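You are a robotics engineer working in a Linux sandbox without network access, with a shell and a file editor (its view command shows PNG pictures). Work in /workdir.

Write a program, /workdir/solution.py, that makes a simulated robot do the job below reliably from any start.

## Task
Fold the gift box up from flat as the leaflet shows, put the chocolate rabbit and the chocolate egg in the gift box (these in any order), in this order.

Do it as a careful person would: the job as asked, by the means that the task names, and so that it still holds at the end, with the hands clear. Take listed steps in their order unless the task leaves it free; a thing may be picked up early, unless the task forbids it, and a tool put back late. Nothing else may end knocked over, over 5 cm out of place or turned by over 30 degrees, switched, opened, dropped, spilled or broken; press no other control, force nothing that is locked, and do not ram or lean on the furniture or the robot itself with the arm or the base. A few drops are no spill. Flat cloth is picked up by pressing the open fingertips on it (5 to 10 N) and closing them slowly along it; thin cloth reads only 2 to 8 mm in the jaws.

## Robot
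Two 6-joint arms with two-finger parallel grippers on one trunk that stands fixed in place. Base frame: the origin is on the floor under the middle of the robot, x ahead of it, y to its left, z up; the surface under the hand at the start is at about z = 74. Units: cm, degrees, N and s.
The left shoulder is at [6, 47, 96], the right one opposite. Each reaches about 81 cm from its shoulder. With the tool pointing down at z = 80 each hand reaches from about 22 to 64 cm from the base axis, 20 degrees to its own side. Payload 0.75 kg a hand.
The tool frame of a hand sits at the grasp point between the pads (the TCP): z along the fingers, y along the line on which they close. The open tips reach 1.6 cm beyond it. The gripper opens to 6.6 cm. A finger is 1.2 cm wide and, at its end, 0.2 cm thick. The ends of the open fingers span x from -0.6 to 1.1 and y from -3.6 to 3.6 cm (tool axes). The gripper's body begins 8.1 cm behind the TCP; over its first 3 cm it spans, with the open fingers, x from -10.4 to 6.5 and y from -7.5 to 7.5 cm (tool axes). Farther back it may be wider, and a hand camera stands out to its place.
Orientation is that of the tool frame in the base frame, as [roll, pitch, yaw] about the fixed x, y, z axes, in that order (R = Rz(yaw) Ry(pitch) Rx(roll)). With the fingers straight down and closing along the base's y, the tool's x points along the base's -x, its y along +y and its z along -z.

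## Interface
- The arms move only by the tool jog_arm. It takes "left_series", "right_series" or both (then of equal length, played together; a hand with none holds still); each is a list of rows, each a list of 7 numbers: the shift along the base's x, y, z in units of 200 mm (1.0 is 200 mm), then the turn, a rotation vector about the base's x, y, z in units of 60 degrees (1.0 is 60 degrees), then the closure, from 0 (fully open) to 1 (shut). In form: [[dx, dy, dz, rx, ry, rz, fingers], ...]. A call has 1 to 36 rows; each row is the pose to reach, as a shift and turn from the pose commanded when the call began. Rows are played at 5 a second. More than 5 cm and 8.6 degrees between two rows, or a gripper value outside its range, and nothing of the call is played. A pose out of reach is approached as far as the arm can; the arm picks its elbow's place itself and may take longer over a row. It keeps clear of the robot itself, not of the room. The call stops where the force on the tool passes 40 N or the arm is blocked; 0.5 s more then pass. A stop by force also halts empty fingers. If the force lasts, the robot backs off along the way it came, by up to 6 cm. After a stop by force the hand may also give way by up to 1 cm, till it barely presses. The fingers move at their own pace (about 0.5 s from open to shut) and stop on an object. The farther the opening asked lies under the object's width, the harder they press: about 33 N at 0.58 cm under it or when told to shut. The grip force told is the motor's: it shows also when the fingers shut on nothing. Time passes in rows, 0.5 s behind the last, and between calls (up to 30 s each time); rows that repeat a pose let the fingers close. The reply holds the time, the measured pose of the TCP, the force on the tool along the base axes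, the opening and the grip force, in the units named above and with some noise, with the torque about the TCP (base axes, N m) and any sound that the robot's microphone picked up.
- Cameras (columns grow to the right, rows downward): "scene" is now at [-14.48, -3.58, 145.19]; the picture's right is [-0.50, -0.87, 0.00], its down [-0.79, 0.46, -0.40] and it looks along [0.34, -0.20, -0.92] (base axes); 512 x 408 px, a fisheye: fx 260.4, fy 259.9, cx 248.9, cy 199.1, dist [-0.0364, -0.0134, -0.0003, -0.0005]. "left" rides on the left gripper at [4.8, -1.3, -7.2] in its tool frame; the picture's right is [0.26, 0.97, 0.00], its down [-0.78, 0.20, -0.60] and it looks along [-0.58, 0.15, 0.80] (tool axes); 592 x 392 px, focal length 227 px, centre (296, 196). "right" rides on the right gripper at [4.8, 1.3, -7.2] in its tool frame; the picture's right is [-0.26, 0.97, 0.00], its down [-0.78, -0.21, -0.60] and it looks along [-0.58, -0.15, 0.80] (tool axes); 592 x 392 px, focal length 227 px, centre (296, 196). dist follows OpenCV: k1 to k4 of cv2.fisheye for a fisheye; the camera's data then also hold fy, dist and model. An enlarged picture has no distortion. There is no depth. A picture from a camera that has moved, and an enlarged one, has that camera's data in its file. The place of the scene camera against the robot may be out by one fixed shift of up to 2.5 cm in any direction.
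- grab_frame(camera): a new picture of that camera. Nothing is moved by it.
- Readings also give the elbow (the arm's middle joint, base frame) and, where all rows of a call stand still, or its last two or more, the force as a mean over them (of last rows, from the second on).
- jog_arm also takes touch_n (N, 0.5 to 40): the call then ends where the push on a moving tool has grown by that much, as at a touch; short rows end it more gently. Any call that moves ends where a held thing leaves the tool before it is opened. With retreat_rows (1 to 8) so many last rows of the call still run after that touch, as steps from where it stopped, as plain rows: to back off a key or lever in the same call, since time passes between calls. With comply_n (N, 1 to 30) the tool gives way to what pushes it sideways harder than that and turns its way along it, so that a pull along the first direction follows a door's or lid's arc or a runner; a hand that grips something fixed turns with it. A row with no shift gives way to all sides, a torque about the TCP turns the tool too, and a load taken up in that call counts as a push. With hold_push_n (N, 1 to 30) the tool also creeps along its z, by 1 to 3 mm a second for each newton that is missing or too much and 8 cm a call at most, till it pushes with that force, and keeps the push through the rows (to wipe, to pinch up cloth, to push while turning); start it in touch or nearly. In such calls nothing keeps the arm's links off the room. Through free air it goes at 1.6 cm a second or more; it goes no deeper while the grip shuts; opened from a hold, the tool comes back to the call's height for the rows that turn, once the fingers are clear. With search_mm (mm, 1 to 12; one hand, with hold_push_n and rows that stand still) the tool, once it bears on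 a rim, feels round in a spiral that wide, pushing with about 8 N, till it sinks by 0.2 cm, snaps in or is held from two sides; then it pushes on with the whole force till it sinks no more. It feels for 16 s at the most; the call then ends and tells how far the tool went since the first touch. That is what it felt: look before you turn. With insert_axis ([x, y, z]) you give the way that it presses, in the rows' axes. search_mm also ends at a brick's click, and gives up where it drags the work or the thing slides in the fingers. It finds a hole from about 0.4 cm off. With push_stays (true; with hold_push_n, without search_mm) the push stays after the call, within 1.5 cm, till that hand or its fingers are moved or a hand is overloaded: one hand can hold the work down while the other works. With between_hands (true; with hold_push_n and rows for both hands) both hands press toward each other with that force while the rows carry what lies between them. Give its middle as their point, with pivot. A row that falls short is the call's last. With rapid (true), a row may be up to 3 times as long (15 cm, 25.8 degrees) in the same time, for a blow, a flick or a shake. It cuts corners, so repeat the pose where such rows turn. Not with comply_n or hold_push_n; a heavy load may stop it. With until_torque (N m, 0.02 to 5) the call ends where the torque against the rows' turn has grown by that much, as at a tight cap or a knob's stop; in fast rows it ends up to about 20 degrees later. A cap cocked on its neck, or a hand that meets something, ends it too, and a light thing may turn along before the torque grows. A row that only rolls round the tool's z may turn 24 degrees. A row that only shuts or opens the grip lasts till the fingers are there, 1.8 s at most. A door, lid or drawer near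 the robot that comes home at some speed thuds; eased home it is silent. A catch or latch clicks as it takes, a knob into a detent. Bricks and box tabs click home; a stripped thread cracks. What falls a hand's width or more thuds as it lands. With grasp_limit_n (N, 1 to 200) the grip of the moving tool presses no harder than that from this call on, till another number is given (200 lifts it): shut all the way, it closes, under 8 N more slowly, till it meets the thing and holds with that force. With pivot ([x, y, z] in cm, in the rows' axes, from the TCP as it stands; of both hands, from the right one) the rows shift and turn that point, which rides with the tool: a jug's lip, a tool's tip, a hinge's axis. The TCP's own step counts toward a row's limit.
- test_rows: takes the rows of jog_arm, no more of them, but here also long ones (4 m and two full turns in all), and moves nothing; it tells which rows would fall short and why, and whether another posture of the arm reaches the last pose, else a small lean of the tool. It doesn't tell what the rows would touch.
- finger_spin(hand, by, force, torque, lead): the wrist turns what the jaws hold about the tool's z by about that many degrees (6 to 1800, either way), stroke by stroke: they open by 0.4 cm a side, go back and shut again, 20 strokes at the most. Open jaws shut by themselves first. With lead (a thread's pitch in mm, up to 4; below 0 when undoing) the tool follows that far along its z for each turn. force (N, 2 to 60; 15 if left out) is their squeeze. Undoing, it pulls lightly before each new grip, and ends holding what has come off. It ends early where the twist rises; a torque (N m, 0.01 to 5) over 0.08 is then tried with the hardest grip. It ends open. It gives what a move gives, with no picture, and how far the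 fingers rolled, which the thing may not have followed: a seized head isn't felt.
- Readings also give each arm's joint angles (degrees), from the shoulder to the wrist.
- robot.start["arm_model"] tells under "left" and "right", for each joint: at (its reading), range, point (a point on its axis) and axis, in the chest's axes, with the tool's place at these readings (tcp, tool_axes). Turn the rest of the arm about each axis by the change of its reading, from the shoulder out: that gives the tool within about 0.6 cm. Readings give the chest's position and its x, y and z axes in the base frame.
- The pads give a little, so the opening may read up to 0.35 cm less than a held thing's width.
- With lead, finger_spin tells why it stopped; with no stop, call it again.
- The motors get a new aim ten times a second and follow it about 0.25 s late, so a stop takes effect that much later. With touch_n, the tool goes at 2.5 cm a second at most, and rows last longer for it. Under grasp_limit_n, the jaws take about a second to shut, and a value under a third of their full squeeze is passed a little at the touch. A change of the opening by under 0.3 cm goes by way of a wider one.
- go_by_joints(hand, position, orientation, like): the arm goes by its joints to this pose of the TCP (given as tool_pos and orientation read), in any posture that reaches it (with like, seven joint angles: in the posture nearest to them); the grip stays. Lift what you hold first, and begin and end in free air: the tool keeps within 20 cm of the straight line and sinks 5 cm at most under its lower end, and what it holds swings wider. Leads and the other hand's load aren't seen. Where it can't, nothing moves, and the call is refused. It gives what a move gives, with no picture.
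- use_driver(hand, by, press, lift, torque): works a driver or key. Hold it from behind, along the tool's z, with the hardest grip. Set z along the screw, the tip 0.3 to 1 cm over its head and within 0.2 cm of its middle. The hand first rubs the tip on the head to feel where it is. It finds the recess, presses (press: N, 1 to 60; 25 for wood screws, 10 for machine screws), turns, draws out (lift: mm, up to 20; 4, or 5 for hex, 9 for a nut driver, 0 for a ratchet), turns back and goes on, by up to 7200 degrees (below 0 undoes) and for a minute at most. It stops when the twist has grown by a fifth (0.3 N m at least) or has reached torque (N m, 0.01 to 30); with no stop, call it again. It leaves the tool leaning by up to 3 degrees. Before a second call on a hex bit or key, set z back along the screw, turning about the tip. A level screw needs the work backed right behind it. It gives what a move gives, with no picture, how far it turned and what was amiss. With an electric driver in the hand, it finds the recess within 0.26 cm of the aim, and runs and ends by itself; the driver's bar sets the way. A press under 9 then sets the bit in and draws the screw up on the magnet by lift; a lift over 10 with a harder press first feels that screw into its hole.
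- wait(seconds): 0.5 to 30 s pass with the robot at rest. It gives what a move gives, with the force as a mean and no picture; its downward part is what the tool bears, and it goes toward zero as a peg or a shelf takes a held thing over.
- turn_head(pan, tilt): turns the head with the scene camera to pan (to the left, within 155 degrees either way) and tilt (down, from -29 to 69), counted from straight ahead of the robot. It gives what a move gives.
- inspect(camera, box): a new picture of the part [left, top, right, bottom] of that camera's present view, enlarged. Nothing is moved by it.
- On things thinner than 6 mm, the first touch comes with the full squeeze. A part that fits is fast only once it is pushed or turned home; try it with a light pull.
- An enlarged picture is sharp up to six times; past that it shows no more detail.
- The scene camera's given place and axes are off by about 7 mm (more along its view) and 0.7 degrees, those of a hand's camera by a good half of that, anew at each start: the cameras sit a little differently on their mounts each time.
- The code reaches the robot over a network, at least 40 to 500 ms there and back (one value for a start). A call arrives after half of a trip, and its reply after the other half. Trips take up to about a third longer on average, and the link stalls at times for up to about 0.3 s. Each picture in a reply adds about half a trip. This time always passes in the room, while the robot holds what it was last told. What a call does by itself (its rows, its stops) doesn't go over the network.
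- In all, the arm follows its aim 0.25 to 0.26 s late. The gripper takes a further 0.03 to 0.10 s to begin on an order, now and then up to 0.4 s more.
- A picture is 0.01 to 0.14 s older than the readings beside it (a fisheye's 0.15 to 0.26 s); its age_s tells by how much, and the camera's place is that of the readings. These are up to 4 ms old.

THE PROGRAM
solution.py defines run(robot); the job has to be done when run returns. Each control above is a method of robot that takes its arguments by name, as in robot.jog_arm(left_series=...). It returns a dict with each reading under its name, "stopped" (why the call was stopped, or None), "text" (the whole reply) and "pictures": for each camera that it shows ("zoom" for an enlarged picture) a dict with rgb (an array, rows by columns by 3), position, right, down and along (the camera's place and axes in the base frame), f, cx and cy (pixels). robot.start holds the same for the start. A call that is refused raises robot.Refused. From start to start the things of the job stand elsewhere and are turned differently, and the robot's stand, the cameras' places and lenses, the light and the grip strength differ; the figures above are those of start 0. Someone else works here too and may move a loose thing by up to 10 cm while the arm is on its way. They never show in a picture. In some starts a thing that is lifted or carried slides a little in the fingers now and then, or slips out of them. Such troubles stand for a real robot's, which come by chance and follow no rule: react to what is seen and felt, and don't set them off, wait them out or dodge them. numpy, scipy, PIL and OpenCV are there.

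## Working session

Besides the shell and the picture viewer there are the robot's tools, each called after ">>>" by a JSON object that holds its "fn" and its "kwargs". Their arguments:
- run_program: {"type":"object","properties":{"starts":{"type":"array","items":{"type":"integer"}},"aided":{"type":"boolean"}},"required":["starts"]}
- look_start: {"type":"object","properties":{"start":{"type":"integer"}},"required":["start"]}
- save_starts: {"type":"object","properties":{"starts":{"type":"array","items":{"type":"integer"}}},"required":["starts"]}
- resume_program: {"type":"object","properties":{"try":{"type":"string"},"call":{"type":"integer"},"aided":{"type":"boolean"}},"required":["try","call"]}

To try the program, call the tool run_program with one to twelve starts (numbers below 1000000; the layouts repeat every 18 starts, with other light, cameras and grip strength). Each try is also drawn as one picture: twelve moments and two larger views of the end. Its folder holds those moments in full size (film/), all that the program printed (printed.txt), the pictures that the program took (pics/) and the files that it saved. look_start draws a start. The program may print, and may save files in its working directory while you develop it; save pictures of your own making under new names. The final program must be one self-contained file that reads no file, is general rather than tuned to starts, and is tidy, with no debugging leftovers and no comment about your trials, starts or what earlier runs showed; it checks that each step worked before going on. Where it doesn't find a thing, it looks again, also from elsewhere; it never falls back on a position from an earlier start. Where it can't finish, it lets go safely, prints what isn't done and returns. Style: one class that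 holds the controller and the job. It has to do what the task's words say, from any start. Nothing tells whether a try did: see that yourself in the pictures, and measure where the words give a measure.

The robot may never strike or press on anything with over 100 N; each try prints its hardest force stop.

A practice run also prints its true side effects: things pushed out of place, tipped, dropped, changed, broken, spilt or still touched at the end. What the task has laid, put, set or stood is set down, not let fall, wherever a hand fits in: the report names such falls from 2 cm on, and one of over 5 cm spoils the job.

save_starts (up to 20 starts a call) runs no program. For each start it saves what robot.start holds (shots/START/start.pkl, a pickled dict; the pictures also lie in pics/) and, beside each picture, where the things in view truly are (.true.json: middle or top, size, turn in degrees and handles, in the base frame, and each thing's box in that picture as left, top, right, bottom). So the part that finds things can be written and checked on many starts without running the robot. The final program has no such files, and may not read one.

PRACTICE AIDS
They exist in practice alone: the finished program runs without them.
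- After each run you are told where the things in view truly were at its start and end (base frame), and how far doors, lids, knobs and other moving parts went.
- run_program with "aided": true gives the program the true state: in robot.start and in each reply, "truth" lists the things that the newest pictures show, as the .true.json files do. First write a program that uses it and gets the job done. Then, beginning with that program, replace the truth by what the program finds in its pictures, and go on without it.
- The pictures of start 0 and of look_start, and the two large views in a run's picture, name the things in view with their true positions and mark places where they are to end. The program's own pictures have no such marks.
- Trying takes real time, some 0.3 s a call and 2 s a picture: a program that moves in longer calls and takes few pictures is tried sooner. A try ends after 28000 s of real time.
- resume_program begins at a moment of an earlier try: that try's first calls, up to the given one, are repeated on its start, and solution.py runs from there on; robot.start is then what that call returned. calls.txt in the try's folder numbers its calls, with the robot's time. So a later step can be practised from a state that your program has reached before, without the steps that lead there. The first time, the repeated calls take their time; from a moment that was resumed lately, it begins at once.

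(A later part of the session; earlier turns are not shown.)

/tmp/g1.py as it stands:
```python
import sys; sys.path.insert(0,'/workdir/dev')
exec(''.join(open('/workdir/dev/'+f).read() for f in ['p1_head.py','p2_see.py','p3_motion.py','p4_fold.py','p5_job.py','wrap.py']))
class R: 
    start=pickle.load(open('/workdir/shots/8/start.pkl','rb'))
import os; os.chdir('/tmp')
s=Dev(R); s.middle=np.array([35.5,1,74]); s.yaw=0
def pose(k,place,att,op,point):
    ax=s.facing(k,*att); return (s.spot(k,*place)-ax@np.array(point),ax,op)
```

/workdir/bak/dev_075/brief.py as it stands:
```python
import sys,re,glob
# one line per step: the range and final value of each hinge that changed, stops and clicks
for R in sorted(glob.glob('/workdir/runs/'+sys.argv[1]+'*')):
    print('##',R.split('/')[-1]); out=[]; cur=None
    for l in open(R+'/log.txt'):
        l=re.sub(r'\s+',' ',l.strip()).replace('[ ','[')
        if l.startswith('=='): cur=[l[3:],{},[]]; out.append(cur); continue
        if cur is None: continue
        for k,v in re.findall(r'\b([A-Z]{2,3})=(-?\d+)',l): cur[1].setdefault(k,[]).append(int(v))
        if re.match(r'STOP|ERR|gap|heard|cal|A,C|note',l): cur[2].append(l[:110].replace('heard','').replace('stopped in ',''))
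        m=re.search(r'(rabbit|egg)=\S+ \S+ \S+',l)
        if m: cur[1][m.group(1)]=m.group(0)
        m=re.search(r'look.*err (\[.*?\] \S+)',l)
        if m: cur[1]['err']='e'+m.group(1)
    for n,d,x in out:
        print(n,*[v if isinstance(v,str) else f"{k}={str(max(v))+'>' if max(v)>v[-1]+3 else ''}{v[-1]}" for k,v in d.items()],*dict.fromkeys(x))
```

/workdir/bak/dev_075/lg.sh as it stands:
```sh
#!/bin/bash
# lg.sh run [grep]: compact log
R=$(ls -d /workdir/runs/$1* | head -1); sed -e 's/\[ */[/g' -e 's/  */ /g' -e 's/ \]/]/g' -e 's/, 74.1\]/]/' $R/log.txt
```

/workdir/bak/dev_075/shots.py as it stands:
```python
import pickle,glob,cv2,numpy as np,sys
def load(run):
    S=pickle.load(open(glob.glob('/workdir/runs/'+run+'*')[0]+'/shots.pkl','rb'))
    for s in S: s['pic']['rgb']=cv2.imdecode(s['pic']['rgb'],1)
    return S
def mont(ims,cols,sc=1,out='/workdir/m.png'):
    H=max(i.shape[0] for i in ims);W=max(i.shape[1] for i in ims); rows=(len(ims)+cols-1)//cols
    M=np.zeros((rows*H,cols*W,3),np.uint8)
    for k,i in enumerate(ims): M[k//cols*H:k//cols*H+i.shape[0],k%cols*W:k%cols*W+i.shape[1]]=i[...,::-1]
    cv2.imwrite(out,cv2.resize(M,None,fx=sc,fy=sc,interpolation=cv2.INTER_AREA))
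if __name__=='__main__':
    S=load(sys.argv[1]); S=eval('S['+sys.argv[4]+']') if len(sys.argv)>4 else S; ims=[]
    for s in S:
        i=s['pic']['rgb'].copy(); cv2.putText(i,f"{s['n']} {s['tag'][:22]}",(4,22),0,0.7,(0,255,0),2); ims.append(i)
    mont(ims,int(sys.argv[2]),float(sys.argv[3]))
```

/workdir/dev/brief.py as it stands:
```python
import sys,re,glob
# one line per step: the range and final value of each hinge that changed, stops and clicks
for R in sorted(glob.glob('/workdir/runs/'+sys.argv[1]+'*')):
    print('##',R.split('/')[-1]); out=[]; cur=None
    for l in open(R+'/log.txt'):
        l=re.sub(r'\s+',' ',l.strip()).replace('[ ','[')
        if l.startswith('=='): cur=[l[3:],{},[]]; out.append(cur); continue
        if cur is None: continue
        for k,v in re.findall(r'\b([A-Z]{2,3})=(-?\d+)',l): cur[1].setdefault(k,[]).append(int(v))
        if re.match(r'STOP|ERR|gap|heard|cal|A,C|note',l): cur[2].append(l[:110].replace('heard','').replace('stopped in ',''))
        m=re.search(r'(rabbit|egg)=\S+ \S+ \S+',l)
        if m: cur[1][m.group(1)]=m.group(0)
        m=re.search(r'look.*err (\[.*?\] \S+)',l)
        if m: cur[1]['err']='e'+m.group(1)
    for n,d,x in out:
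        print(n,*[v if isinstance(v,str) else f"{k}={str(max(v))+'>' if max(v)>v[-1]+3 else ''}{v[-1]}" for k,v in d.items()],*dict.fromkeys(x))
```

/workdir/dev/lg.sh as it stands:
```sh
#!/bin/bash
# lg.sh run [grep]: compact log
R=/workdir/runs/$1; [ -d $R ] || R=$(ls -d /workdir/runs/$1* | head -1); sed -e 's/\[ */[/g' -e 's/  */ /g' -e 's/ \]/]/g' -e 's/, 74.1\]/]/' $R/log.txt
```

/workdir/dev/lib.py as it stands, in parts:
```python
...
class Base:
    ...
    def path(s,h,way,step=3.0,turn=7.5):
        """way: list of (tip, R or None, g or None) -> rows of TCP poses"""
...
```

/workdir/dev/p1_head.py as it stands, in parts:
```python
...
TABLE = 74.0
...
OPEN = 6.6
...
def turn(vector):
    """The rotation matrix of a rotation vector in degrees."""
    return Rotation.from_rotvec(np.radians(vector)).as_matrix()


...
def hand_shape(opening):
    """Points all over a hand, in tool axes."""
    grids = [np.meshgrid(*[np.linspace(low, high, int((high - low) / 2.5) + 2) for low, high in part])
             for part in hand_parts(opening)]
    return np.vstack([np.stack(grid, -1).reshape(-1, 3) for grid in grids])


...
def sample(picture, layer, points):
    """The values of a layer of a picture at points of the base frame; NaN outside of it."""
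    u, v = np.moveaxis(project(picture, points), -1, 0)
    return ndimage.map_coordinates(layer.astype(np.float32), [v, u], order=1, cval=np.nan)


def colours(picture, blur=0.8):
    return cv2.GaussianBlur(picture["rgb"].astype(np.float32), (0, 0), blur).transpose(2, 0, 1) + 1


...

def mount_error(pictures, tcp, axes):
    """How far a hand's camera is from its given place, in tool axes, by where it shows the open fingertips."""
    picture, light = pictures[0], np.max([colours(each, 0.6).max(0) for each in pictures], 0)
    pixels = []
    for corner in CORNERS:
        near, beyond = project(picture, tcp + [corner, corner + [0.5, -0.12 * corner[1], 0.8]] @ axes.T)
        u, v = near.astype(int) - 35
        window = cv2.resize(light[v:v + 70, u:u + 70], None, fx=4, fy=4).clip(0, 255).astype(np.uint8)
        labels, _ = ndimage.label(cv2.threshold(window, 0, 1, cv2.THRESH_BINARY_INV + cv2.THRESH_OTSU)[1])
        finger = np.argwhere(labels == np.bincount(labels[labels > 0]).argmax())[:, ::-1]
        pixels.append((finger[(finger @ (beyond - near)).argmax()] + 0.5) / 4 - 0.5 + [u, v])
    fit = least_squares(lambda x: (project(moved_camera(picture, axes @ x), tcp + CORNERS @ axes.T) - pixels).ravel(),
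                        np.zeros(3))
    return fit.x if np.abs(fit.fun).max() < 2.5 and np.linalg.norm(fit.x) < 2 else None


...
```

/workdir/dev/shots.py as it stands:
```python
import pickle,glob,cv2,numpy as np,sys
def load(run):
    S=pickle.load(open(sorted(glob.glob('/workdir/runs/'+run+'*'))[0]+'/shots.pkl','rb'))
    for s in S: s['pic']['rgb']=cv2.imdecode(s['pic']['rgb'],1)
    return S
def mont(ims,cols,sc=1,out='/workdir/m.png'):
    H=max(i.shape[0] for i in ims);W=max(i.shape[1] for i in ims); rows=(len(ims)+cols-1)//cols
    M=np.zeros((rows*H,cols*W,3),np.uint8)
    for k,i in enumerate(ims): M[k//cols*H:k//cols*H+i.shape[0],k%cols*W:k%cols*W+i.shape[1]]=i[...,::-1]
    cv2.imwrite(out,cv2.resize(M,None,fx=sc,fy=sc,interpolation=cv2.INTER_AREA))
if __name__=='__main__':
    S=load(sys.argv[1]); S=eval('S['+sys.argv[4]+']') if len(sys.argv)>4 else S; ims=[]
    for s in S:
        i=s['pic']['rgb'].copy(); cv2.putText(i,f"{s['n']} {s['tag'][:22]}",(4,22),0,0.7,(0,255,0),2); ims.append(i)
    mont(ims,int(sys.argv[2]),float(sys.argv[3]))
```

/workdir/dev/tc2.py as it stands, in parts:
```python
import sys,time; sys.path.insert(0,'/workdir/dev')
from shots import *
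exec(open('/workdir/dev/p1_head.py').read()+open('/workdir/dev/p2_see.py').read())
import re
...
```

>>> {"fn": "run_program", "kwargs": {"starts": [9,12,4,6], "aided": true}}

```text
start 9: the program ran to its end; ended at 688 s after 338 calls; force stops 1, the hardest at 40 N; side effects: none; picture: runs/087_start9/film.png
truly, at the start (base frame, cm): gift box middle [39.5, -16.0, 74.1], turned 85.0 degrees; chocolate rabbit middle [39.0, 18.4, 77.9], turned 144.0 degrees; gift box inside top [39.1, -15.9, 74.3], turned 85.0 degrees; chocolate egg middle [59.6, -42.6, 75.5], turned -170.0 degrees; gift box right back ear middle [32.1, -3.6, 74.1], turned to 0.0 degrees (shut 90.0, open 0.0); gift box right wall top middle [40.7, -1.5, 74.1], turned to 0.0 degrees (shut 90.0, open 0.0); gift box right inner wall middle [41.0, 1.1, 74.1], turned to 0.0 degrees (shut 90.0, open 0.0); gift box right outer wall middle [40.5, -4.3, 74.1], turned to 0.0 degrees (shut 90.0, open 0.0); gift box back wall middle [30.9, -15.2, 74.1], turned to 0.0 degrees (shut 90.0, open 0.0); gift box left inner wall middle [38.0, -33.1, 74.1], turned to 0.0 degrees (shut 90.0, open 0.0); gift box right front ear middle [48.9, -5.1, 74.1], turned to 0.0 degrees (shut 90.0, open 0.0); gift box left wall top middle [38.2, -30.4, 74.1], turned to 0.0 degrees (shut 90.0, open 0.0); gift box left front ear middle [46.9, -28.3, 74.1], turned to 0.0 degrees (shut 90.0, open 0.0); gift box left outer wall middle [38.5, -27.7, 74.1], turned to 0.0 degrees (shut 90.0, open 0.0); gift box front wall middle [48.0, -16.7, 74.1], turned to 0.0 degrees (shut 90.0, open 0.0); gift box left back ear middle [30.1, -26.9, 74.1], turned to 0.0 degrees (shut 90.0, open 0.0)
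truly, at the end (base frame, cm): gift box middle [33.9, 6.6, 74.1], turned 90.0 degrees; chocolate rabbit middle [39.1, 41.3, 77.9], turned 133.0 degrees; gift box inside top [33.5, 6.6, 74.3], turned 90.0 degrees; chocolate egg middle [59.6, -42.6, 75.5], turned -170.0 degrees; gift box back wall middle [25.8, 6.6, 72.8], turned to -35.0 degrees (shut 90.0, open 0.0); gift box front wall middle [42.5, 6.6, 74.3], turned to 2.7 degrees (shut 90.0, open 0.0); gift box left back ear middle [25.9, -5.1, 72.9], turned to 0.9 degrees (shut 90.0, open 0.0); gift box left outer wall middle [33.9, -5.2, 74.2], turned to 0.1 degrees (shut 90.0, open 0.0); gift box right back ear middle [25.9, 18.3, 72.9], turned to 0.5 degrees (shut 90.0, open 0.0); gift box right front ear middle [42.4, 18.3, 74.3], turned to -0.1 degrees (shut 90.0, open 0.0); gift box right outer wall middle [33.9, 18.3, 74.2], turned to 0.0 degrees (shut 90.0, open 0.0); gift box left wall top middle [33.9, -7.9, 74.2], turned to 0.8 degrees (shut 90.0, open 0.0); gift box left front ear middle [42.4, -5.1, 74.3], turned to 0.2 degrees (shut 90.0, open 0.0); gift box right wall top middle [33.9, 21.1, 74.2], turned to 0.6 degrees (shut 90.0, open 0.0); gift box left inner wall middle [33.9, -10.6, 74.2], turned to 0.6 degrees (shut 90.0, open 0.0); gift box right inner wall middle [34.0, 23.8, 74.2], turned to -0.0 degrees (shut 90.0, open 0.0)
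truly, parts that move: gift box right back ear turns from 90 (shut) to 0 (open) degrees: 0 at the start, 0 to 0.5 on the way, 0.5 at the end; gift box right wall top turns from 90 (shut) to 0 (open) degrees: 0 at the start, 0 to 1 on the way, 0.6 at the end; gift box right inner wall turns from 90 (shut) to 0 (open) degrees: 0 at the start, 0 to 0 on the way, -0 at the end; gift box right outer wall turns from 90 (shut) to 0 (open) degrees: 0 at the start, -0.9 to 0.6 on the way, 0 at the end; gift box back wall turns from 90 (shut) to 0 (open) degrees: 0 at the start, -62.9 to 0.3 on the way, -35 at the end; gift box left inner wall turns from 90 (shut) to 0 (open) degrees: 0 at the start, 0 to 0.7 on the way, 0.6 at the end; gift box right front ear turns from 90 (shut) to 0 (open) degrees: 0 at the start, -0.1 to 0.1 on the way, -0.1 at the end; gift box left wall top turns from 90 (shut) to 0 (open) degrees: 0 at the start, 0 to 1.4 on the way, 0.8 at the end
Could not raise the long walls: it did not work in 4 tries.
Could not raise the long walls: it did not work in 4 tries.
Could not raise the long walls: stopped in row 4 (right hand): the force on the tool passed its limit at 40 N (the readings are from after the stop) (hand on the robot's body); the commanded pose is now the measured one.
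Not done: raise the long walls; fold the ears in; fold and latch the left end; fold and latch the right end; put the egg into the box; put the rabbit into the box.

start 12: the program ran to its end; ended at 1651 s after 924 calls; force stops 1, the hardest at 49 N; side effects: none; picture: runs/087_start12/film.png
truly, at the start (base frame, cm): gift box middle [31.0, -7.8, 74.1], turned 45.0 degrees; chocolate rabbit middle [37.8, 23.1, 77.9], turned -14.0 degrees; gift box inside top [30.8, -7.6, 74.3], turned 45.0 degrees; chocolate egg middle [22.0, -33.0, 75.5], turned -137.0 degrees; gift box right back ear middle [33.4, 6.4, 74.1], turned to 0.0 degrees (shut 90.0, open 0.0); gift box right wall top middle [41.3, 2.4, 74.1], turned to 0.0 degrees (shut 90.0, open 0.0); gift box right outer wall middle [39.4, 0.5, 74.1], turned to 0.0 degrees (shut 90.0, open 0.0); gift box right inner wall middle [43.2, 4.3, 74.1], turned to 0.0 degrees (shut 90.0, open 0.0); gift box left front ear middle [28.7, -22.1, 74.1], turned to 0.0 degrees (shut 90.0, open 0.0); gift box front wall middle [37.1, -13.9, 74.1], turned to 0.0 degrees (shut 90.0, open 0.0); leaflet middle [58.1, 6.2, 87.3], turned -82.0 degrees; gift box back wall middle [25.0, -1.8, 74.1], turned to 0.0 degrees (shut 90.0, open 0.0); gift box right front ear middle [45.3, -5.6, 74.1], turned to 0.0 degrees (shut 90.0, open 0.0); gift box left outer wall middle [22.7, -16.1, 74.1], turned to 0.0 degrees (shut 90.0, open 0.0); gift box left inner wall middle [18.9, -20.0, 74.1], turned to 0.0 degrees (shut 90.0, open 0.0); glue stick middle [66.8, -53.5, 78.8], turned -70.0 degrees
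truly, at the end (base frame, cm): gift box middle [35.1, 1.5, 74.1], turned 100.0 degrees; chocolate rabbit middle [35.6, 41.1, 77.9], turned -16.0 degrees; gift box inside top [34.7, 1.4, 74.3], turned 100.0 degrees; chocolate egg middle [36.3, -31.9, 75.5], turned -128.0 degrees; gift box left inner wall middle [38.0, -14.7, 76.3], turned to 37.8 degrees (shut 90.0, open 0.0); gift box left wall top middle [37.6, -12.7, 74.6], turned to 0.7 degrees (shut 90.0, open 0.0); gift box left back ear middle [29.8, -11.2, 76.1], turned to -12.1 degrees (shut 90.0, open 0.0); gift box right inner wall middle [32.2, 17.5, 76.3], turned to -0.7 degrees (shut 90.0, open 0.0); gift box left outer wall middle [37.2, -10.1, 74.4], turned to 5.4 degrees (shut 90.0, open 0.0); gift box left front ear middle [44.0, -8.6, 76.4], turned to -17.7 degrees (shut 90.0, open 0.0); gift box right front ear middle [39.4, 14.1, 76.4], turned to -5.8 degrees (shut 90.0, open 0.0); gift box right wall top middle [32.6, 15.7, 74.4], turned to 45.1 degrees (shut 90.0, open 0.0); gift box right outer wall middle [33.0, 13.1, 74.2], turned to 0.4 degrees (shut 90.0, open 0.0); gift box right back ear middle [25.7, 11.6, 76.1], turned to -13.3 degrees (shut 90.0, open 0.0); gift box back wall middle [28.3, 0.3, 76.4], turned to 70.7 degrees (shut 90.0, open 0.0); gift box front wall middle [41.2, 2.6, 76.6], turned to 88.4 degrees (shut 90.0, open 0.0)
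truly, parts that move: gift box right back ear turns from 90 (shut) to 0 (open) degrees: 0 at the start, -34.5 to 0.1 on the way, -13.3 at the end; gift box right wall top turns from 90 (shut) to 0 (open) degrees: 0 at the start, 0 to 97.7 on the way, 45.1 at the end; gift box right outer wall turns from 90 (shut) to 0 (open) degrees: 0 at the start, -0.1 to 14.3 on the way, 0.4 at the end; gift box right inner wall turns from 90 (shut) to 0 (open) degrees: 0 at the start, -1.3 to 14 on the way, -0.7 at the end; gift box left front ear turns from 90 (shut) to 0 (open) degrees: 0 at the start, -39.3 to 0.2 on the way, -17.7 at the end; gift box front wall turns from 90 (shut) to 0 (open) degrees: 0 at the start, 0 to 149.3 on the way, 88.4 at the end; gift box back wall turns from 90 (shut) to 0 (open) degrees: 0 at the start, 0 to 148.1 on the way, 70.7 at the end; gift box right front ear turns from 90 (shut) to 0 (open) degrees: 0 at the start, -39.3 to 1.6 on the way, -5.8 at the end
Could not fold the ears in: it did not work in 4 tries.
Could not fold the ears in: it did not work in 4 tries.
trying again: stopped in row 9 (left hand): the force on the tool passed its limit at 49 N (the readings are from after the stop); the commanded pose is now the measured one
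Could not fold the ears in: it did not work in 4 tries.
Not done: fold the ears in; fold and latch the left end; fold and latch the right end; put the egg into the box; put the rabbit into the box.

start 4: the program ran to its end; ended at 1284 s after 681 calls; force stops 0; side effects: none; picture: runs/087_start4/film.png
truly, at the start (base frame, cm): gift box middle [32.4, -12.6, 74.1], turned -84.0 degrees; chocolate rabbit middle [29.6, 19.2, 77.9], turned 104.0 degrees; gift box inside top [32.8, -12.6, 74.3], turned -84.0 degrees; chocolate egg middle [32.8, -35.3, 75.5], turned -23.0 degrees; gift box left outer wall middle [31.1, -0.9, 74.1], turned to 0.0 degrees (shut 90.0, open 0.0); gift box left wall top middle [30.8, 1.8, 74.1], turned to 0.0 degrees (shut 90.0, open 0.0); gift box left inner wall middle [30.5, 4.4, 74.1], turned to 0.0 degrees (shut 90.0, open 0.0); gift box left front ear middle [22.7, -1.9, 74.1], turned to 0.0 degrees (shut 90.0, open 0.0); gift box left back ear middle [39.5, -0.1, 74.1], turned to 0.0 degrees (shut 90.0, open 0.0); gift box front wall middle [23.9, -13.6, 74.1], turned to 0.0 degrees (shut 90.0, open 0.0); gift box back wall middle [40.9, -11.7, 74.1], turned to -0.0 degrees (shut 90.0, open 0.0); gift box right inner wall middle [34.3, -29.7, 74.1], turned to 0.0 degrees (shut 90.0, open 0.0); gift box right wall top middle [34.0, -27.0, 74.1], turned to 0.0 degrees (shut 90.0, open 0.0); gift box right outer wall middle [33.7, -24.3, 74.1], turned to 0.0 degrees (shut 90.0, open 0.0); gift box right back ear middle [42.1, -23.3, 74.1], turned to 0.0 degrees (shut 90.0, open 0.0); leaflet middle [57.3, -1.2, 87.3], turned -92.0 degrees
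truly, at the end (base frame, cm): gift box middle [36.3, 0.1, 74.1], turned -91.0 degrees; chocolate rabbit middle [36.7, 5.0, 78.2], turned 177.0 degrees; gift box inside top [36.7, 0.1, 74.3], turned -91.0 degrees; chocolate egg middle [36.3, -4.8, 75.8], turned -88.0 degrees; gift box left wall top middle [36.5, 9.2, 79.0], turned to 85.8 degrees (shut 90.0, open 0.0); gift box right wall top middle [36.1, -8.9, 79.0], turned to 84.2 degrees (shut 90.0, open 0.0); gift box left outer wall middle [36.5, 9.5, 76.6], turned to 89.4 degrees (shut 90.0, open 0.0); gift box left front ear middle [32.9, 9.2, 76.6], turned to 89.5 degrees (shut 90.0, open 0.0); gift box left inner wall middle [36.5, 8.8, 76.6], turned to 93.3 degrees (shut 90.0, open 0.0); gift box right outer wall middle [36.1, -9.2, 76.6], turned to 89.4 degrees (shut 90.0, open 0.0); gift box right front ear middle [32.5, -8.8, 76.6], turned to 89.5 degrees (shut 90.0, open 0.0); gift box right inner wall middle [36.1, -8.5, 76.7], turned to 94.9 degrees (shut 90.0, open 0.0)
truly, parts that move: gift box left outer wall turns from 90 (shut) to 0 (open) degrees: 0 at the start, -0.1 to 90.5 on the way, 89.4 at the end; gift box left wall top turns from 90 (shut) to 0 (open) degrees: 0 at the start, 0 to 152.3 on the way, 85.8 at the end; gift box left inner wall turns from 90 (shut) to 0 (open) degrees: 0 at the start, -1.9 to 108.6 on the way, 93.3 at the end; gift box left front ear turns from 90 (shut) to 0 (open) degrees: 0 at the start, -24.3 to 160 on the way, 89.5 at the end; gift box left back ear turns from 90 (shut) to 0 (open) degrees: 0 at the start, -55.4 to 164.7 on the way, 89.5 at the end; gift box front wall turns from 90 (shut) to 0 (open) degrees: 0 at the start, 0 to 144.8 on the way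, 86.5 at the end; gift box back wall turns from 90 (shut) to 0 (open) degrees: -0 at the start, -0 to 153.8 on the way, 87.2 at the end; gift box right inner wall turns from 90 (shut) to 0 (open) degrees: 0 at the start, -1.5 to 109.5 on the way, 94.9 at the end
trying again: stopped in row 3 (right hand): the held thing left the tool; the commanded pose is now the measured one
Could not raise the long walls: it did not work in 4 tries.
Done: the box is folded and latched, and both chocolates are in it.

start 6: the program ran to its end; ended at 683 s after 367 calls; force stops 0; side effects: none; picture: runs/087_start6/film.png
truly, at the start (base frame, cm): gift box middle [45.7, -3.2, 74.1], turned -76.0 degrees; chocolate rabbit middle [53.3, 25.8, 77.9], turned 38.0 degrees; gift box inside top [46.1, -3.1, 74.3], turned -76.0 degrees; chocolate egg middle [43.3, -30.4, 75.5], turned -151.0 degrees; gift box left front ear middle [34.8, 6.2, 74.1], turned to 0.0 degrees (shut 90.0, open 0.0); gift box left inner wall middle [41.7, 13.5, 74.1], turned to 0.0 degrees (shut 90.0, open 0.0); gift box left wall top middle [42.3, 10.9, 74.1], turned to 0.0 degrees (shut 90.0, open 0.0); gift box left outer wall middle [42.9, 8.2, 74.1], turned to 0.0 degrees (shut 90.0, open 0.0); gift box right front ear middle [40.3, -16.5, 74.1], turned to 0.0 degrees (shut 90.0, open 0.0); gift box front wall middle [37.4, -5.2, 74.1], turned to 0.0 degrees (shut 90.0, open 0.0); gift box left back ear middle [51.2, 10.2, 74.1], turned to 0.0 degrees (shut 90.0, open 0.0); gift box right wall top middle [49.2, -17.2, 74.1], turned to 0.0 degrees (shut 90.0, open 0.0); gift box right inner wall middle [49.8, -19.8, 74.1], turned to 0.0 degrees (shut 90.0, open 0.0);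 gift box right outer wall middle [48.5, -14.6, 74.1], turned to 0.0 degrees (shut 90.0, open 0.0); gift box back wall middle [54.1, -1.1, 74.1], turned to -0.0 degrees (shut 90.0, open 0.0); gift box right back ear middle [56.7, -12.5, 74.1], turned to 0.0 degrees (shut 90.0, open 0.0)
truly, at the end (base frame, cm): gift box middle [34.0, 5.1, 74.2], turned -90.0 degrees; chocolate rabbit middle [45.9, 40.8, 77.9], turned 50.0 degrees; gift box inside top [34.4, 5.1, 74.3], turned -90.0 degrees; chocolate egg middle [43.3, -30.4, 75.5], turned -151.0 degrees; gift box left inner wall middle [34.0, 22.2, 74.2], turned to -0.0 degrees (shut 90.0, open 0.0); gift box right inner wall middle [34.0, -12.1, 74.2], turned to -0.1 degrees (shut 90.0, open 0.0); gift box left wall top middle [34.0, 19.5, 74.2], turned to 0.4 degrees (shut 90.0, open 0.0); gift box right wall top middle [34.0, -9.4, 74.2], turned to 0.3 degrees (shut 90.0, open 0.0); gift box left outer wall middle [34.0, 16.8, 74.2], turned to -0.1 degrees (shut 90.0, open 0.0); gift box left back ear middle [42.4, 16.7, 74.2], turned to 0.1 degrees (shut 90.0, open 0.0); gift box right outer wall middle [34.0, -6.7, 74.2], turned to 0.1 degrees (shut 90.0, open 0.0); gift box right back ear middle [42.4, -6.6, 74.2], turned to -0.0 degrees (shut 90.0, open 0.0); gift box left front ear middle [25.8, 16.7, 73.1], turned to 0.7 degrees (shut 90.0, open 0.0); gift box right front ear middle [25.8, -6.6, 73.2], turned to 1.1 degrees (shut 90.0, open 0.0); gift box back wall middle [42.5, 5.1, 74.2], turned to 0.6 degrees (shut 90.0, open 0.0); gift box front wall middle [25.7, 5.1, 73.0], turned to -27.2 degrees (shut 90.0, open 0.0)
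truly, parts that move: gift box left front ear turns from 90 (shut) to 0 (open) degrees: 0 at the start, 0 to 0.8 on the way, 0.7 at the end; gift box left inner wall turns from 90 (shut) to 0 (open) degrees: 0 at the start, 0 to 0.1 on the way, -0 at the end; gift box left wall top turns from 90 (shut) to 0 (open) degrees: 0 at the start, 0 to 1.1 on the way, 0.4 at the end; gift box left outer wall turns from 90 (shut) to 0 (open) degrees: 0 at the start, -0.6 to 0.5 on the way, -0.1 at the end; gift box right front ear turns from 90 (shut) to 0 (open) degrees: 0 at the start, 0 to 1.4 on the way, 1.1 at the end; gift box front wall turns from 90 (shut) to 0 (open) degrees: 0 at the start, -50.8 to 0.1 on the way, -27.2 at the end; gift box left back ear turns from 90 (shut) to 0 (open) degrees: 0 at the start, -0.3 to 0.4 on the way, 0.1 at the end; gift box right wall top turns from 90 (shut) to 0 (open) degrees: 0 at the start, 0 to 0.7 on the way, 0.3 at the end
Could not raise the long walls: it did not work in 4 tries.
Could not raise the long walls: it did not work in 4 tries.
Could not raise the long walls: it did not work in 4 tries.
Not done: raise the long walls; fold the ears in; fold and latch the left end; fold and latch the right end; put the egg into the box; put the rabbit into the box.
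```

```bash
cd /workdir; cat > /tmp/te.py <<'E'
import sys; sys.path.insert(0,'/workdir/dev')
from shots import *
exec(open('/workdir/dev/p1_head.py').read()+open('/workdir/dev/p2_see.py').read())
ims=[]
xs=np.arange(75,10,-0.25); ys=np.arange(40,-40,-0.25)
G=np.stack(np.broadcast_arrays(xs[:,None],ys,TABLE),-1)
for i in range(18):
    p=pickle.load(open(f'/workdir/shots/{i}/start.pkl','rb'))['pictures']['scene']
    im=np.nan_to_num(np.stack([sample(p,p['rgb'][...,c],G) for c in range(3)],-1)).astype(np.uint8)
    for x in (20,25,30,50,60): r=int((75-x)*4); im[r,::6]=(255,0,0)
    cv2.putText(im,str(i),(4,22),0,0.7,(0,255,0),2); ims.append(im)
mont(ims,6,0.8)
E
python3 /tmp/te.py; python3 dev/brief.py 087_start12 | cut -c1-170 | head -40;  python3 dev/brief.py 087_start4 | cut -c1-170
```

```text
## 087_start12
survey[] #0 egg=[22.0, -33.0, 75.5]-137,0 e[-0.1 1.4] 0.6
calibrate[] #8 e[-0.2 -0.4] 0.6
park['egg'] #33
pick['egg'] #35 egg=[36.2, -32.1, 77.1]-128,1
put['egg', 0] #47 egg=[36.3, -31.9, 75.6]-128,2 e[-0.2 -0.4] 0.6
park['rabbit'] #56
pick['rabbit'] #58 rabbit=[36.3, 41.1, 79.9]-16,2
put['rabbit', 0] #66 rabbit=[35.6, 41.1, 77.9]-16,0 e[-0.2 -0.4] 0.6
drag[] #75 e[-0.3 -0.4] 1.2
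crease[1] #86 BW=37>12 FW=8>1 LOW=2 ROW=1 e[-0.3 -0.3] 0.3
drag[] #109 LOW=0 e[-0.4 -0.3] 1.2
crease[-1] #120 BW=26>16 FW=32>10 LOW=2 e[-0.4 -0.3] 0.6
raise_wall[-1] #143 BW=145>88 LOW=0 LBE=-16 RBE=-16 e[-0.5 -0.3] 0.6 gap -0.4
drag[] #167 e[-0.3 -0.3] 0.5
drag[] #178 e[-0.4 -0.4] 0.4
raise_wall[1] #189 FW=144>88 LFE=-20 RFE=-20 e[-0.4 -0.3] 0.7 gap -0.2
drag[] #213 e[-0.3 -0.3] 0.5
loosen_flap[1] #224 BW=93>88 RIW=14>0 ROW=14>0 RWT=20>5
bend_flap[1] #239 RIW=13>-1 RWT=93>46 ROW=0 e[-0.3 -0.3] 0.9
loosen_flap[-1] #263 BW=92>88 LIW=12>1 LOW=18>4 LWT=13>0
bend_flap[-1] #278 LOW=3 e[-0.3 -0.3] 0.6 gap -0.3
drag[] #302 LOW=3 e[-0.4 -0.3] 1.1
loosen_flap[-1] #313 BW=92>88 LOW=20>6 LBE=-17 LIW=11>1 LWT=12>0
bend_flap[-1] #328 LOW=4 e[-0.4 -0.3] 1.2 gap -0.1
loosen_flap[-1] #352 BW=92>88 RFE=-18 LOW=20>6 LBE=-17 LIW=10>1 LWT=11>0
bend_flap[-1] #367 LOW=5 e[-0.3 -0.3] 0.5 gap -0.2
drag[] #391 LOW=5 e[-0.4 -0.2] 0.6
loosen_flap[-1] #402 BW=92>88 LOW=21>7 LBE=-17 LIW=10>1 LWT=11>1
bend_flap[-1] #417 LOW=5 LIW=95>35 LWT=11>0 e[-0.3 -0.3] 0.3 gap -0.7
fold_ears[1, [1, -1]] #441 RFE=2>-8 FW=136>88 RWT=45 BW=80 RBE=-17 e[-0.4 -0.3] 1.0
drag[] #470 LOW=4 e[-0.3 -0.3] 0.8
fold_ears[1, [1, -1]] #481 RFE=2>-7 FW=136>88 RWT=45 LFE=-18 LOW=6 e[-0.3 -0.3] 0.3
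drag[] #510 LOW=4 e[-0.3 -0.3] 1.2
fold_ears[1, [1, -1]] #521 RFE=2>-7 FW=136>88 RWT=45 BW=75 RBE=-17 e[-0.3 -0.3] 1.2
drag[] #550 LOW=4 e[-0.3 -0.3] 0.8
fold_ears[1, [1, -1]] #561 RFE=2>-6 FW=136>88 RWT=45 RBE=-17 e[-0.4 -0.2] 1.1
back_off[] #589
drag[] #596 LOW=4 LIW=37 e[-0.3 -0.3] 0.8
fold_ears[1, [1, -1]] #607 RFE=1>-8 FW=136>88 RWT=45 e[-0.3 -0.2] 1.2
## 087_start4
survey[] #0 egg=[32.8, -35.3, 75.5]-23,0 e[-1.4 -0.5] 0.6
calibrate[] #8 e[0.3 0.3] 0.6
park['egg'] #33
pick['egg'] #35 egg=[33.1, -35.2, 75.5]-24,0 STOP row 3 (right hand): the held thing left the tool; the commanded pose is now the measured one ERR park row 3 (right hand)
back_off[] #42
park['egg'] #51
pick['egg'] #53 egg=[37.2, -39.9, 77.2]-26,0
put['egg', 0] #61 egg=[36.8, -39.9, 75.5]-26,0 e[0.3 0.3] -0.2
park['rabbit'] #70
pick['rabbit'] #72 rabbit=[36.7, 41.3, 79.6]104,1
put['rabbit', 0] #80 rabbit=[36.8, 41.3, 78.1]104,1 e[0.3 0.3] -0.2
drag[] #89 e[0.2 0.2] -0.1
crease[1] #100 BW=5>1 FW=34>8 ROW=2 LOW=2 e[0.1 0.2] 0.2
drag[] #123 LOW=0 ROW=0 e[0.1 0.2] 0.3
crease[-1] #134 FW=23>14 BW=32>9 LOW=2 ROW=2 e[0.5 0.3] 0.1
crease[-1] #157 BW=36>13 FW=14 e[0.9 0.3] 0.7
crease[-1] #180 BW=38>14 FW=14 e[0.9 0.2] -1.1
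crease[-1] #203 BW=39>15 FW=14 e[1.3 0.3] 0.1
back_off[] #225
drag[] #232 BW=13 LOW=0 ROW=0 e[0.2 0.2] 0.8
drag[] #243 e[0.2 0.3] -0.2
crease[-1] #254 BW=36>14 LOW=2 ROW=2 FW=14 e[0.2 0.3] -0.1
raise_wall[-1] #277 FW=142>86 LFE=-10 LOW=0 RFE=-10 ROW=0 e[0.1 0.2] 0.4
drag[] #301 e[0.1 0.2] 0.4
raise_wall[1] #312 BW=144>91 LBE=-19>-27 RBE=-19>-27 e[0.1 0.2] -0.0
drag[] #336 e[0.2 0.3] 0.6
loosen_flap[1] #347 FW=90>86 LIW=14>0 LOW=13>0 LWT=18>5 LFE=-11
bend_flap[1] #362 LIW=14>-1 LWT=78>38 e[0.1 0.2] 0.4
loosen_flap[-1] #386 FW=86 RIW=14>1 ROW=10>-1 RWT=27>10
bend_flap[-1] #401 RIW=12>-2 RWT=90>43 ROW=0 e[0.2 0.2] 0.0
drag[] #425 e[0.2 0.2] 0.6
fold_ears[1, [1, -1]] #436 LBE=164>72 BW=79 LFE=160>89 FW=90>74 e[0.1 0.2] 0.4
fold_ears[-1, [-1, 1]] #465 RBE=167>74 BW=84>80 FW=92>76 RFE=164>91 e[0.2 0.2] 0.3
right_walls[-1] #494 FW=90>86 BW=89 RBE=112>93 RFE=109>91 e[0.2 0.2] 0.4
curl_flap[1] #516 LWT=150>90 LIW=7>2 LOW=0 LBE=91 LFE=94>89 e[0.2 0.2] 0.3
lift_end[1] #547 LWT=87>80 LIW=0 LOW=41>18
roll_end[1] #553 LOW=89 LWT=99>93 LIW=67 LBE=89
latch[1] #565 LIW=109>94 LWT=85 e[0.1 0.2] 0.5 : click, click
curl_flap[-1] #576 RWT=152>92 RIW=7>2 ROW=5>0 RBE=93 RFE=96>91 e[0.1 0.2] 0.3
lift_end[-1] #607 RWT=88>73 RIW=0 ROW=46>20
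roll_end[-1] #613 ROW=89 RWT=99 RFE=93>89 RIW=61 RBE=91
latch[-1] #625 RIW=110>95 RWT=84 ROW=90 e[0.2 0.2] -0.0 : click, click
stow['egg'] #638
pick['egg'] #638 egg=[36.7, -4.5, 82.5]-90,4
put['egg'] #652 egg=[36.2, -4.8, 75.9]-88,2
stow['rabbit'] #663
pick['rabbit'] #663 rabbit=[36.6, 4.9, 84.8]177,4
put['rabbit'] #673 rabbit=[36.7, 5.0, 78.2]177,0
```

View /workdir/m.png

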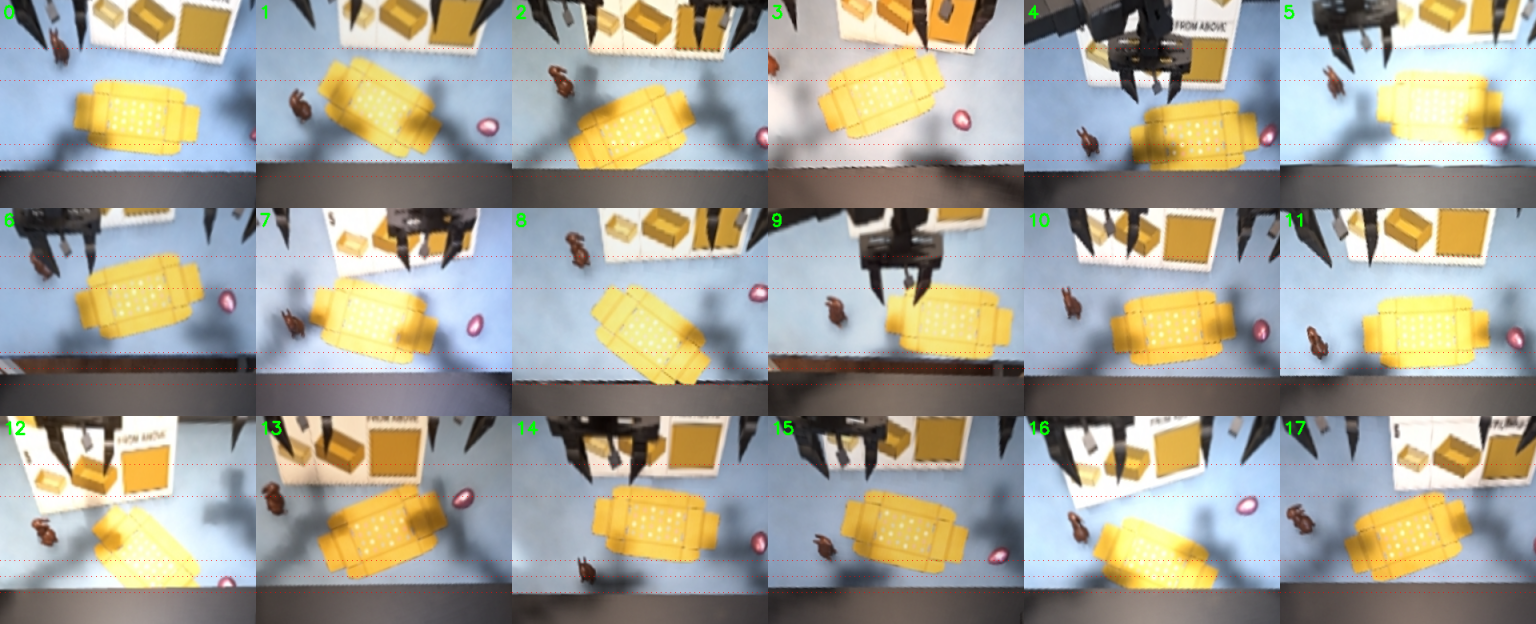

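```bash
cd /workdir; dev/lg.sh 087_start4 | awk '/== crease\[-1\] #134/{f=1} /#232/{f=0} f' | grep -E "look|folds|glance" | cut -c1-120; dev/lg.sh 087_start12 | awk '/== fold_ears.*#441/{f=1} /#470/{f=0} f' | cut -c1-140; python3 - <<'E'
import sys; sys.path.insert(0,'/workdir/dev')
from shots import *
ims=[s['pic']['rgb'][100:400] for s in load('087_start4') if s['n'] in(157,180,225)]+[s['pic']['rgb'][100:400] for s in load('087_start12') if 440<=s['n']<=470][:4]
mont(ims,3,0.9)
import pickle
for r in('087_start12','087_start4','084_start12'):
    st=pickle.load(open(f'/workdir/runs/{r}/states.pkl','rb')); d=pickle.loads(st[max(k for k in st if k<=440)])
    print(r,[(h.mount_turn.round(1),h.mount.round(2),h.error.round(2)) for h in d['hands'].values()],d['leaflet'])
E
```

```text
#136 glance [0. 0.] err [0.1 0.2] 
#143 glance none err [0.2 0.2] 
#156 look [37.4 4.1] -0.9 scale 0.996 err [0.5 0.3] 0.1 
 folds w0 w25 e0 e0 f10 f30 e0 e15 e15 e0
#159 glance [0. 0.] err [0.6 0.3] 
#166 glance none err [0.4 0.4] 
#179 look [37.9 4.1] -1.3 scale 0.992 err [0.9 0.3] 0.7 
 folds w0 w32 e0 e0 f10 f35 e-15 e0 e0 e-15
#182 glance [-0. -0.] err [0.8 0.3] 
#189 glance none err [0.6 0.4] 
#202 look [38.1 4.] -3.1 scale 0.991 err [0.9 0.2] -1.1 
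 folds w0 w35 e0 e0 f20 f0 e-15 e0 e15 e-15
#205 glance [-0. 0.] err [0.9 0.2] 
#212 glance none err [0.8 0.3] 
#225 look [38.6 4.1] -2.9 scale 1.006 err [1.3 0.3] 0.1 
 folds w0 w35 e0 e0 f10 f10 e-15 e0 e0 e-15
== fold_ears[1, [1, -1]] #441
#442 l[-0. 15. 10.7] e[-0. -0. -0.3] F12 w3.6 r[-0. 10.8 11.1] e[-0. -0.2 0.1] F16 w0.0
#443 glance [0. 0.] err [-0.3 -0.2] 
#444 r[0.1 3. 1.5] e[0.1 -0. -0.] F5 w0.0
#445 r[-0. 3. 0.5] e[-0. 0. 0.1] F17 w0.0
#446 r[0. 3. 0.5] e[0. -0. 0.] F15 w0.0
#447 r[0. 3. 0.5] e[0. -0. -0.] F21 w0.0
#448 r[-0. 3. 0.5] e[-0. -0. -0.] F15 w0.0
#449 glance [0. 0.] err [-0.3 -0.2] 
#450 l[9.3 13. 1.1] e[-0. 0.2 -0.3] F11 w3.6
#451 l[6.6 12.7 1.6] e[0.3 -0.2 0.2] F14 w3.6 RFE=2
#452 l[5.1 12.6 1.9] e[0.9 0.4 0.5] F20 w3.7 box=[35.1, 2.1]91,0 FW=111 RFE=-2
#453 l[3.8 10.4 2.3] e[0.9 0.1 0.9] F17 w3.7 FW=136 RFE=-4 RWT=42
#454 l[4.6 6.3 1.9] e[0.6 -0. 0.5] F14 w3.6 FW=127 RFE=-8 RWT=45
#455 l[5.4 5.8 1.8] e[0.3 -0. 0.4] F14 w3.6 FW=104
#457 l[3. 12.3 8.4] e[0.1 -0.2 0.4] F8 w3.6 box=[34.5, 2.2]95,0 FW=88
#458 l[-9.4 12.9 1.4] e[-0.1 0.1 -0.] F6 w3.6 BW=80 RBE=-19
#459 l[-6.2 12.6 1.8] e[0.1 -0.3 0.4] F14 w3.6 RBE=-17
#460 l[-4.2 12.1 1.4] e[0. -0.1 0.] F12 w3.6
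#461 l[-2.7 10. 1.6] e[0.2 -0.3 0.2] F13 w3.6
#462 l[-3.8 6. 1.6] e[0.2 -0.3 0.2] F14 w3.6
#463 l[-4.9 5.5 1.7] e[0.2 -0.3 0.3] F14 w3.6
#465 l[-2.7 12.3 8.5] e[0.2 -0.2 0.5] F8 w3.6
#466 l[-2.7 12.2 8.6] e[0.2 -0.3 0.6] F9 w3.6 r[0.2 2.8 0.6] e[0.2 -0.2 0.] F3 w0.0
#467 l[-2.7 12.3 9.5] e[0.2 -0.2 0.5] F8 w3.6 r[-0.1 2.9 8.8] e[-0.1 -0.1 -0.2] F10 w0.0
#468 l[0.9 22.9 14.3] e[0.1 -0.3 0.3] F14 w3.6 r[-2. 18.7 14.2] e[-0. -0.1 0.2] F17 w0.0
#469 look [34.2 2.] 6.0 scale 1.002 err [-0.4 -0.3] 1.0 
 folds w88 w80 e0 e0 f45 f50 e0 e-15 e-15 e-15
087_start12 [(array([-0.3, -0. , -0.6]), array([ 0.15, -0.11,  0.31]), array([-0.03,  0.38,  0.17])), (array([-0.5,  0.6,  1.8]), array([-0.02, -0.23,  0.29]), array([ 0.03, -0.38,  0.32]))] (array([48.20933851,  4.95071244, 74.        ]), np.float64(8.0))
087_start4 [(array([-0.6, -0.7,  2.7]), array([ 0.6 ,  0.47, -0.74]), array([-0.11, -0.31, -0.09])), (array([ 0.7, -0. , -2.7]), array([-0.  , -0.4 ,  0.39]), array([ 0.11,  0.31, -0.29]))] (array([48.0801685 , -0.40520083, 74.        ]), np.float64(-2.0))
084_start12 [(array([-0.3,  0. , -0.6]), array([ 0.17, -0.07,  0.29]), array([-0.04,  0.36,  0.16])), (array([-0.6,  0.6,  1.8]), array([-0.  , -0.24,  0.26]), array([ 0.04, -0.36,  0.37]))] (array([48.20963014,  4.96218167, 74.        ]), np.float64(8.0))
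```

View /workdir/m.png

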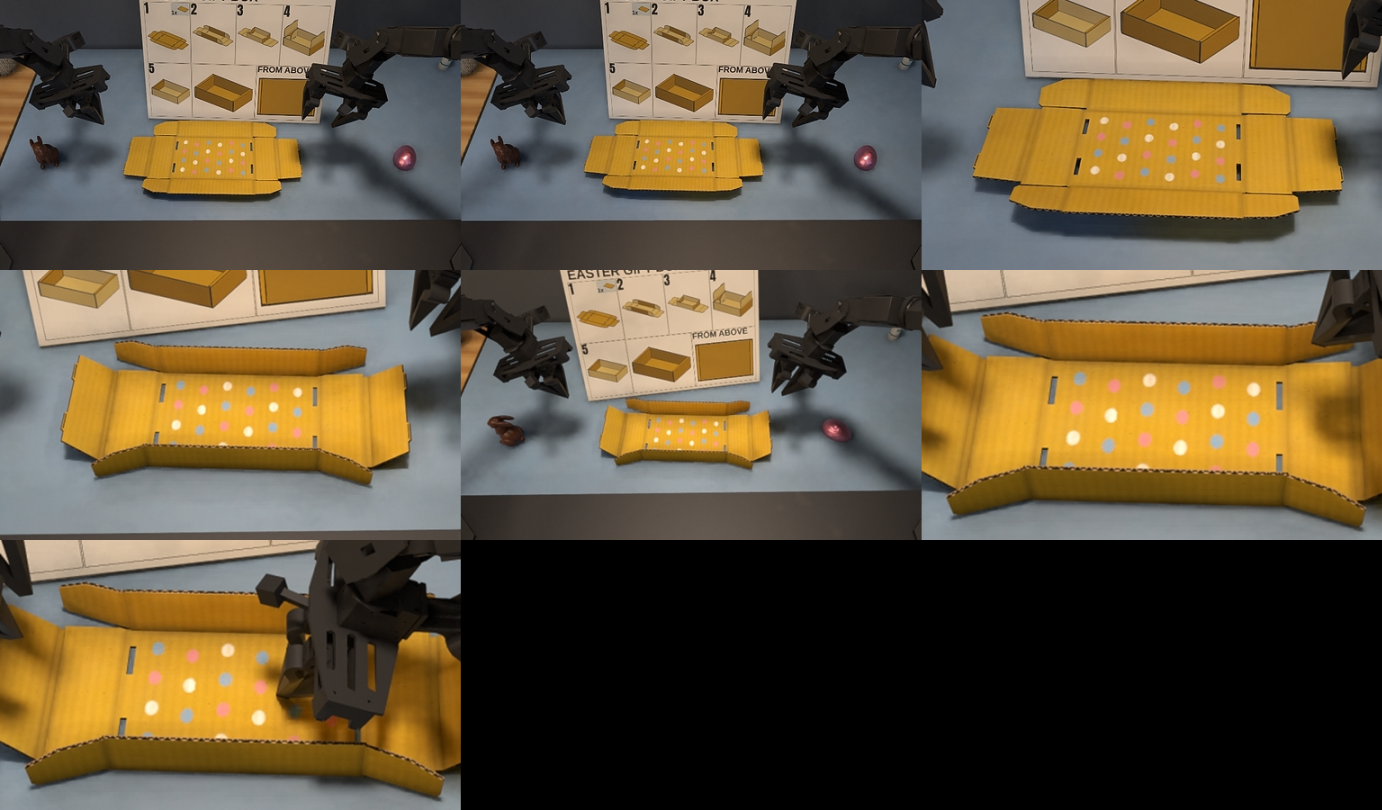

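```bash
cd /workdir; cat > /tmp/g3.py <<'E'
exec(open('/tmp/g1.py').read())
for yaw in (0,-2,8):
  s.yaw=yaw; s.middle=np.array([36.,4,74])
  for t,place,att in(('crease',(12.1,2.8,8),(10,25,-90)),('crease',(11.9,0.8,0),(10,25,-90)),('crease5',(11.9,0.8,0),(5,25,-90)),('raise',(12,5,8),(11,28,-90)),('raise',(12,3,0),(11,28,-90)),('raise6',(12,3,0),(6,28,-90))):
    tcp,ax,op=pose(-1,place,att,OPEN,(0.6,OPEN/2,1.6)); P=tcp+hand_shape(op)@ax.T
    print(yaw,t,'min x %.1f'%P[:,0].min(),P[P[:,0].argmin()])
E
python3 /tmp/g3.py; cat >> dev/p1_head.py <<'E'


def find_table_edge(picture):
    """How far ahead the table is seen to begin: the farthest sharp step in colour that runs across the whole view."""
    depth, width, edge = np.arange(12, 38, 0.25), np.arange(-42, 43), 0
    for yaw in range(-6, 7):
        grid = np.stack(np.broadcast_arrays(depth[:, None], width, TABLE), -1) @ turn(Z * yaw).T
        tones = np.log([sample(picture, layer, grid) for layer in colours(picture)])
        steps = np.median(np.nan_to_num(np.abs(tones[:, 4:] - tones[:, :-4]).max(0)), axis=1)
        peaks = (steps > 0.3) & (steps == ndimage.maximum_filter(steps, 9))
        edge = depth[2:-2][peaks].max(initial=edge)
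    return edge
E
cat > /tmp/te2.py <<'E'
import sys; sys.path.insert(0,'/workdir/dev')
from shots import *
exec(open('/workdir/dev/p1_head.py').read()+open('/workdir/dev/p2_see.py').read())
for i in range(18):
    print(i,[float(find_table_edge(pickle.load(open(f'/workdir/shots/{j}/start.pkl','rb'))['pictures']['scene'])) for j in (i,i+18,i+36) if glob.glob(f'/workdir/shots/{j}/start.pkl')],end='; ')
for r in('075_start1','075_start3','084_start8','084_start9','084_start16','087_start12','087_start4','087_start6','087_start9'):
    print(r,[(s['n'],float(find_table_edge(s['pic']))) for s in load(r) if s['kind']=='zoom' and s['pic']['f']<520][:6])
E
python3 /tmp/te2.py
```

```text
0 crease min x 17.4 [17.4 -1.4 94.3]
0 crease min x 17.6 [17.6  0.6 86.3]
0 crease5 min x 18.7 [18.7  0.6 86.8]
0 raise min x 17.3 [17.3 -4.3 94. ]
0 raise min x 17.3 [17.3 -2.3 86. ]
0 raise6 min x 18.4 [18.4 -2.3 86.5]
-2 crease min x 17.2 [17.2 -0.8 94.3]
-2 crease min x 17.5 [17.5  1.2 86.3]
-2 crease5 min x 18.6 [18.6  1.2 86.8]
-2 raise min x 17.0 [17.  -3.7 94. ]
-2 raise min x 17.1 [17.1 -1.7 86. ]
-2 raise6 min x 18.1 [18.1 -1.7 86.5]
8 crease min x 18.3 [18.3 -4.  94.3]
8 crease min x 18.2 [18.2 -2.  86.3]
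8 crease5 min x 19.3 [19.3 -1.8 86.8]
8 raise min x 18.6 [18.6 -6.8 94. ]
8 raise min x 18.3 [18.3 -4.9 86. ]
8 raise6 min x 19.4 [19.4 -4.7 86.5]
0 [22.0, 22.5, 19.25]; 1 [24.25, 21.5, 20.25]; 2 [22.25, 20.25, 20.0]; 3 [23.25, 20.75, 21.75]; 4 [22.0, 23.25, 22.25]; 5 [23.5, 21.5, 21.0]; 6 [29.5, 27.25, 28.5]; 7 [23.75, 21.75, 20.75]; 8 [21.5, 22.5, 23.25]; 9 [28.25, 27.5, 29.25]; 10 [22.5, 19.25, 24.5]; 11 [24.75, 25.0, 22.25]; 12 [21.75, 21.5, 23.5]; 13 [22.5, 21.5, 21.0]; 14 [19.25, 23.75, 23.75]; 15 [21.5, 21.0, 24.0]; 16 [21.0, 22.5, 21.5]; 17 [23.0, 23.0, 20.75]; 075_start1 [(8, 24.0), (33, 22.25), (106, 22.25), (151, 24.5), (185, 22.25), (209, 33.75)]
075_start3 [(8, 24.0), (33, 23.0), (97, 24.75), (150, 26.25), (174, 23.0), (209, 23.0)]
084_start8 [(8, 21.0), (33, 23.0), (97, 24.25), (113, 25.25), (136, 25.75), (160, 23.0)]
084_start9 [(8, 28.25)]
084_start16 [(33, 22.0), (86, 24.5), (120, 21.75), (144, 21.75), (179, 21.75), (230, 21.75)]
087_start12 [(33, 22.0), (109, 22.0), (143, 22.0), (167, 22.0), (213, 24.75), (263, 22.0)]
087_start4 [(8, 20.5), (33, 22.25), (123, 22.75), (157, 22.25), (180, 22.25), (203, 22.25)]
087_start6 [(8, 29.25), (33, 27.5), (97, 27.5), (120, 27.5), (143, 27.5), (172, 27.5)]
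087_start9 [(8, 29.0), (33, 30.5), (94, 28.0), (128, 27.5), (151, 27.75), (180, 27.75)]
```

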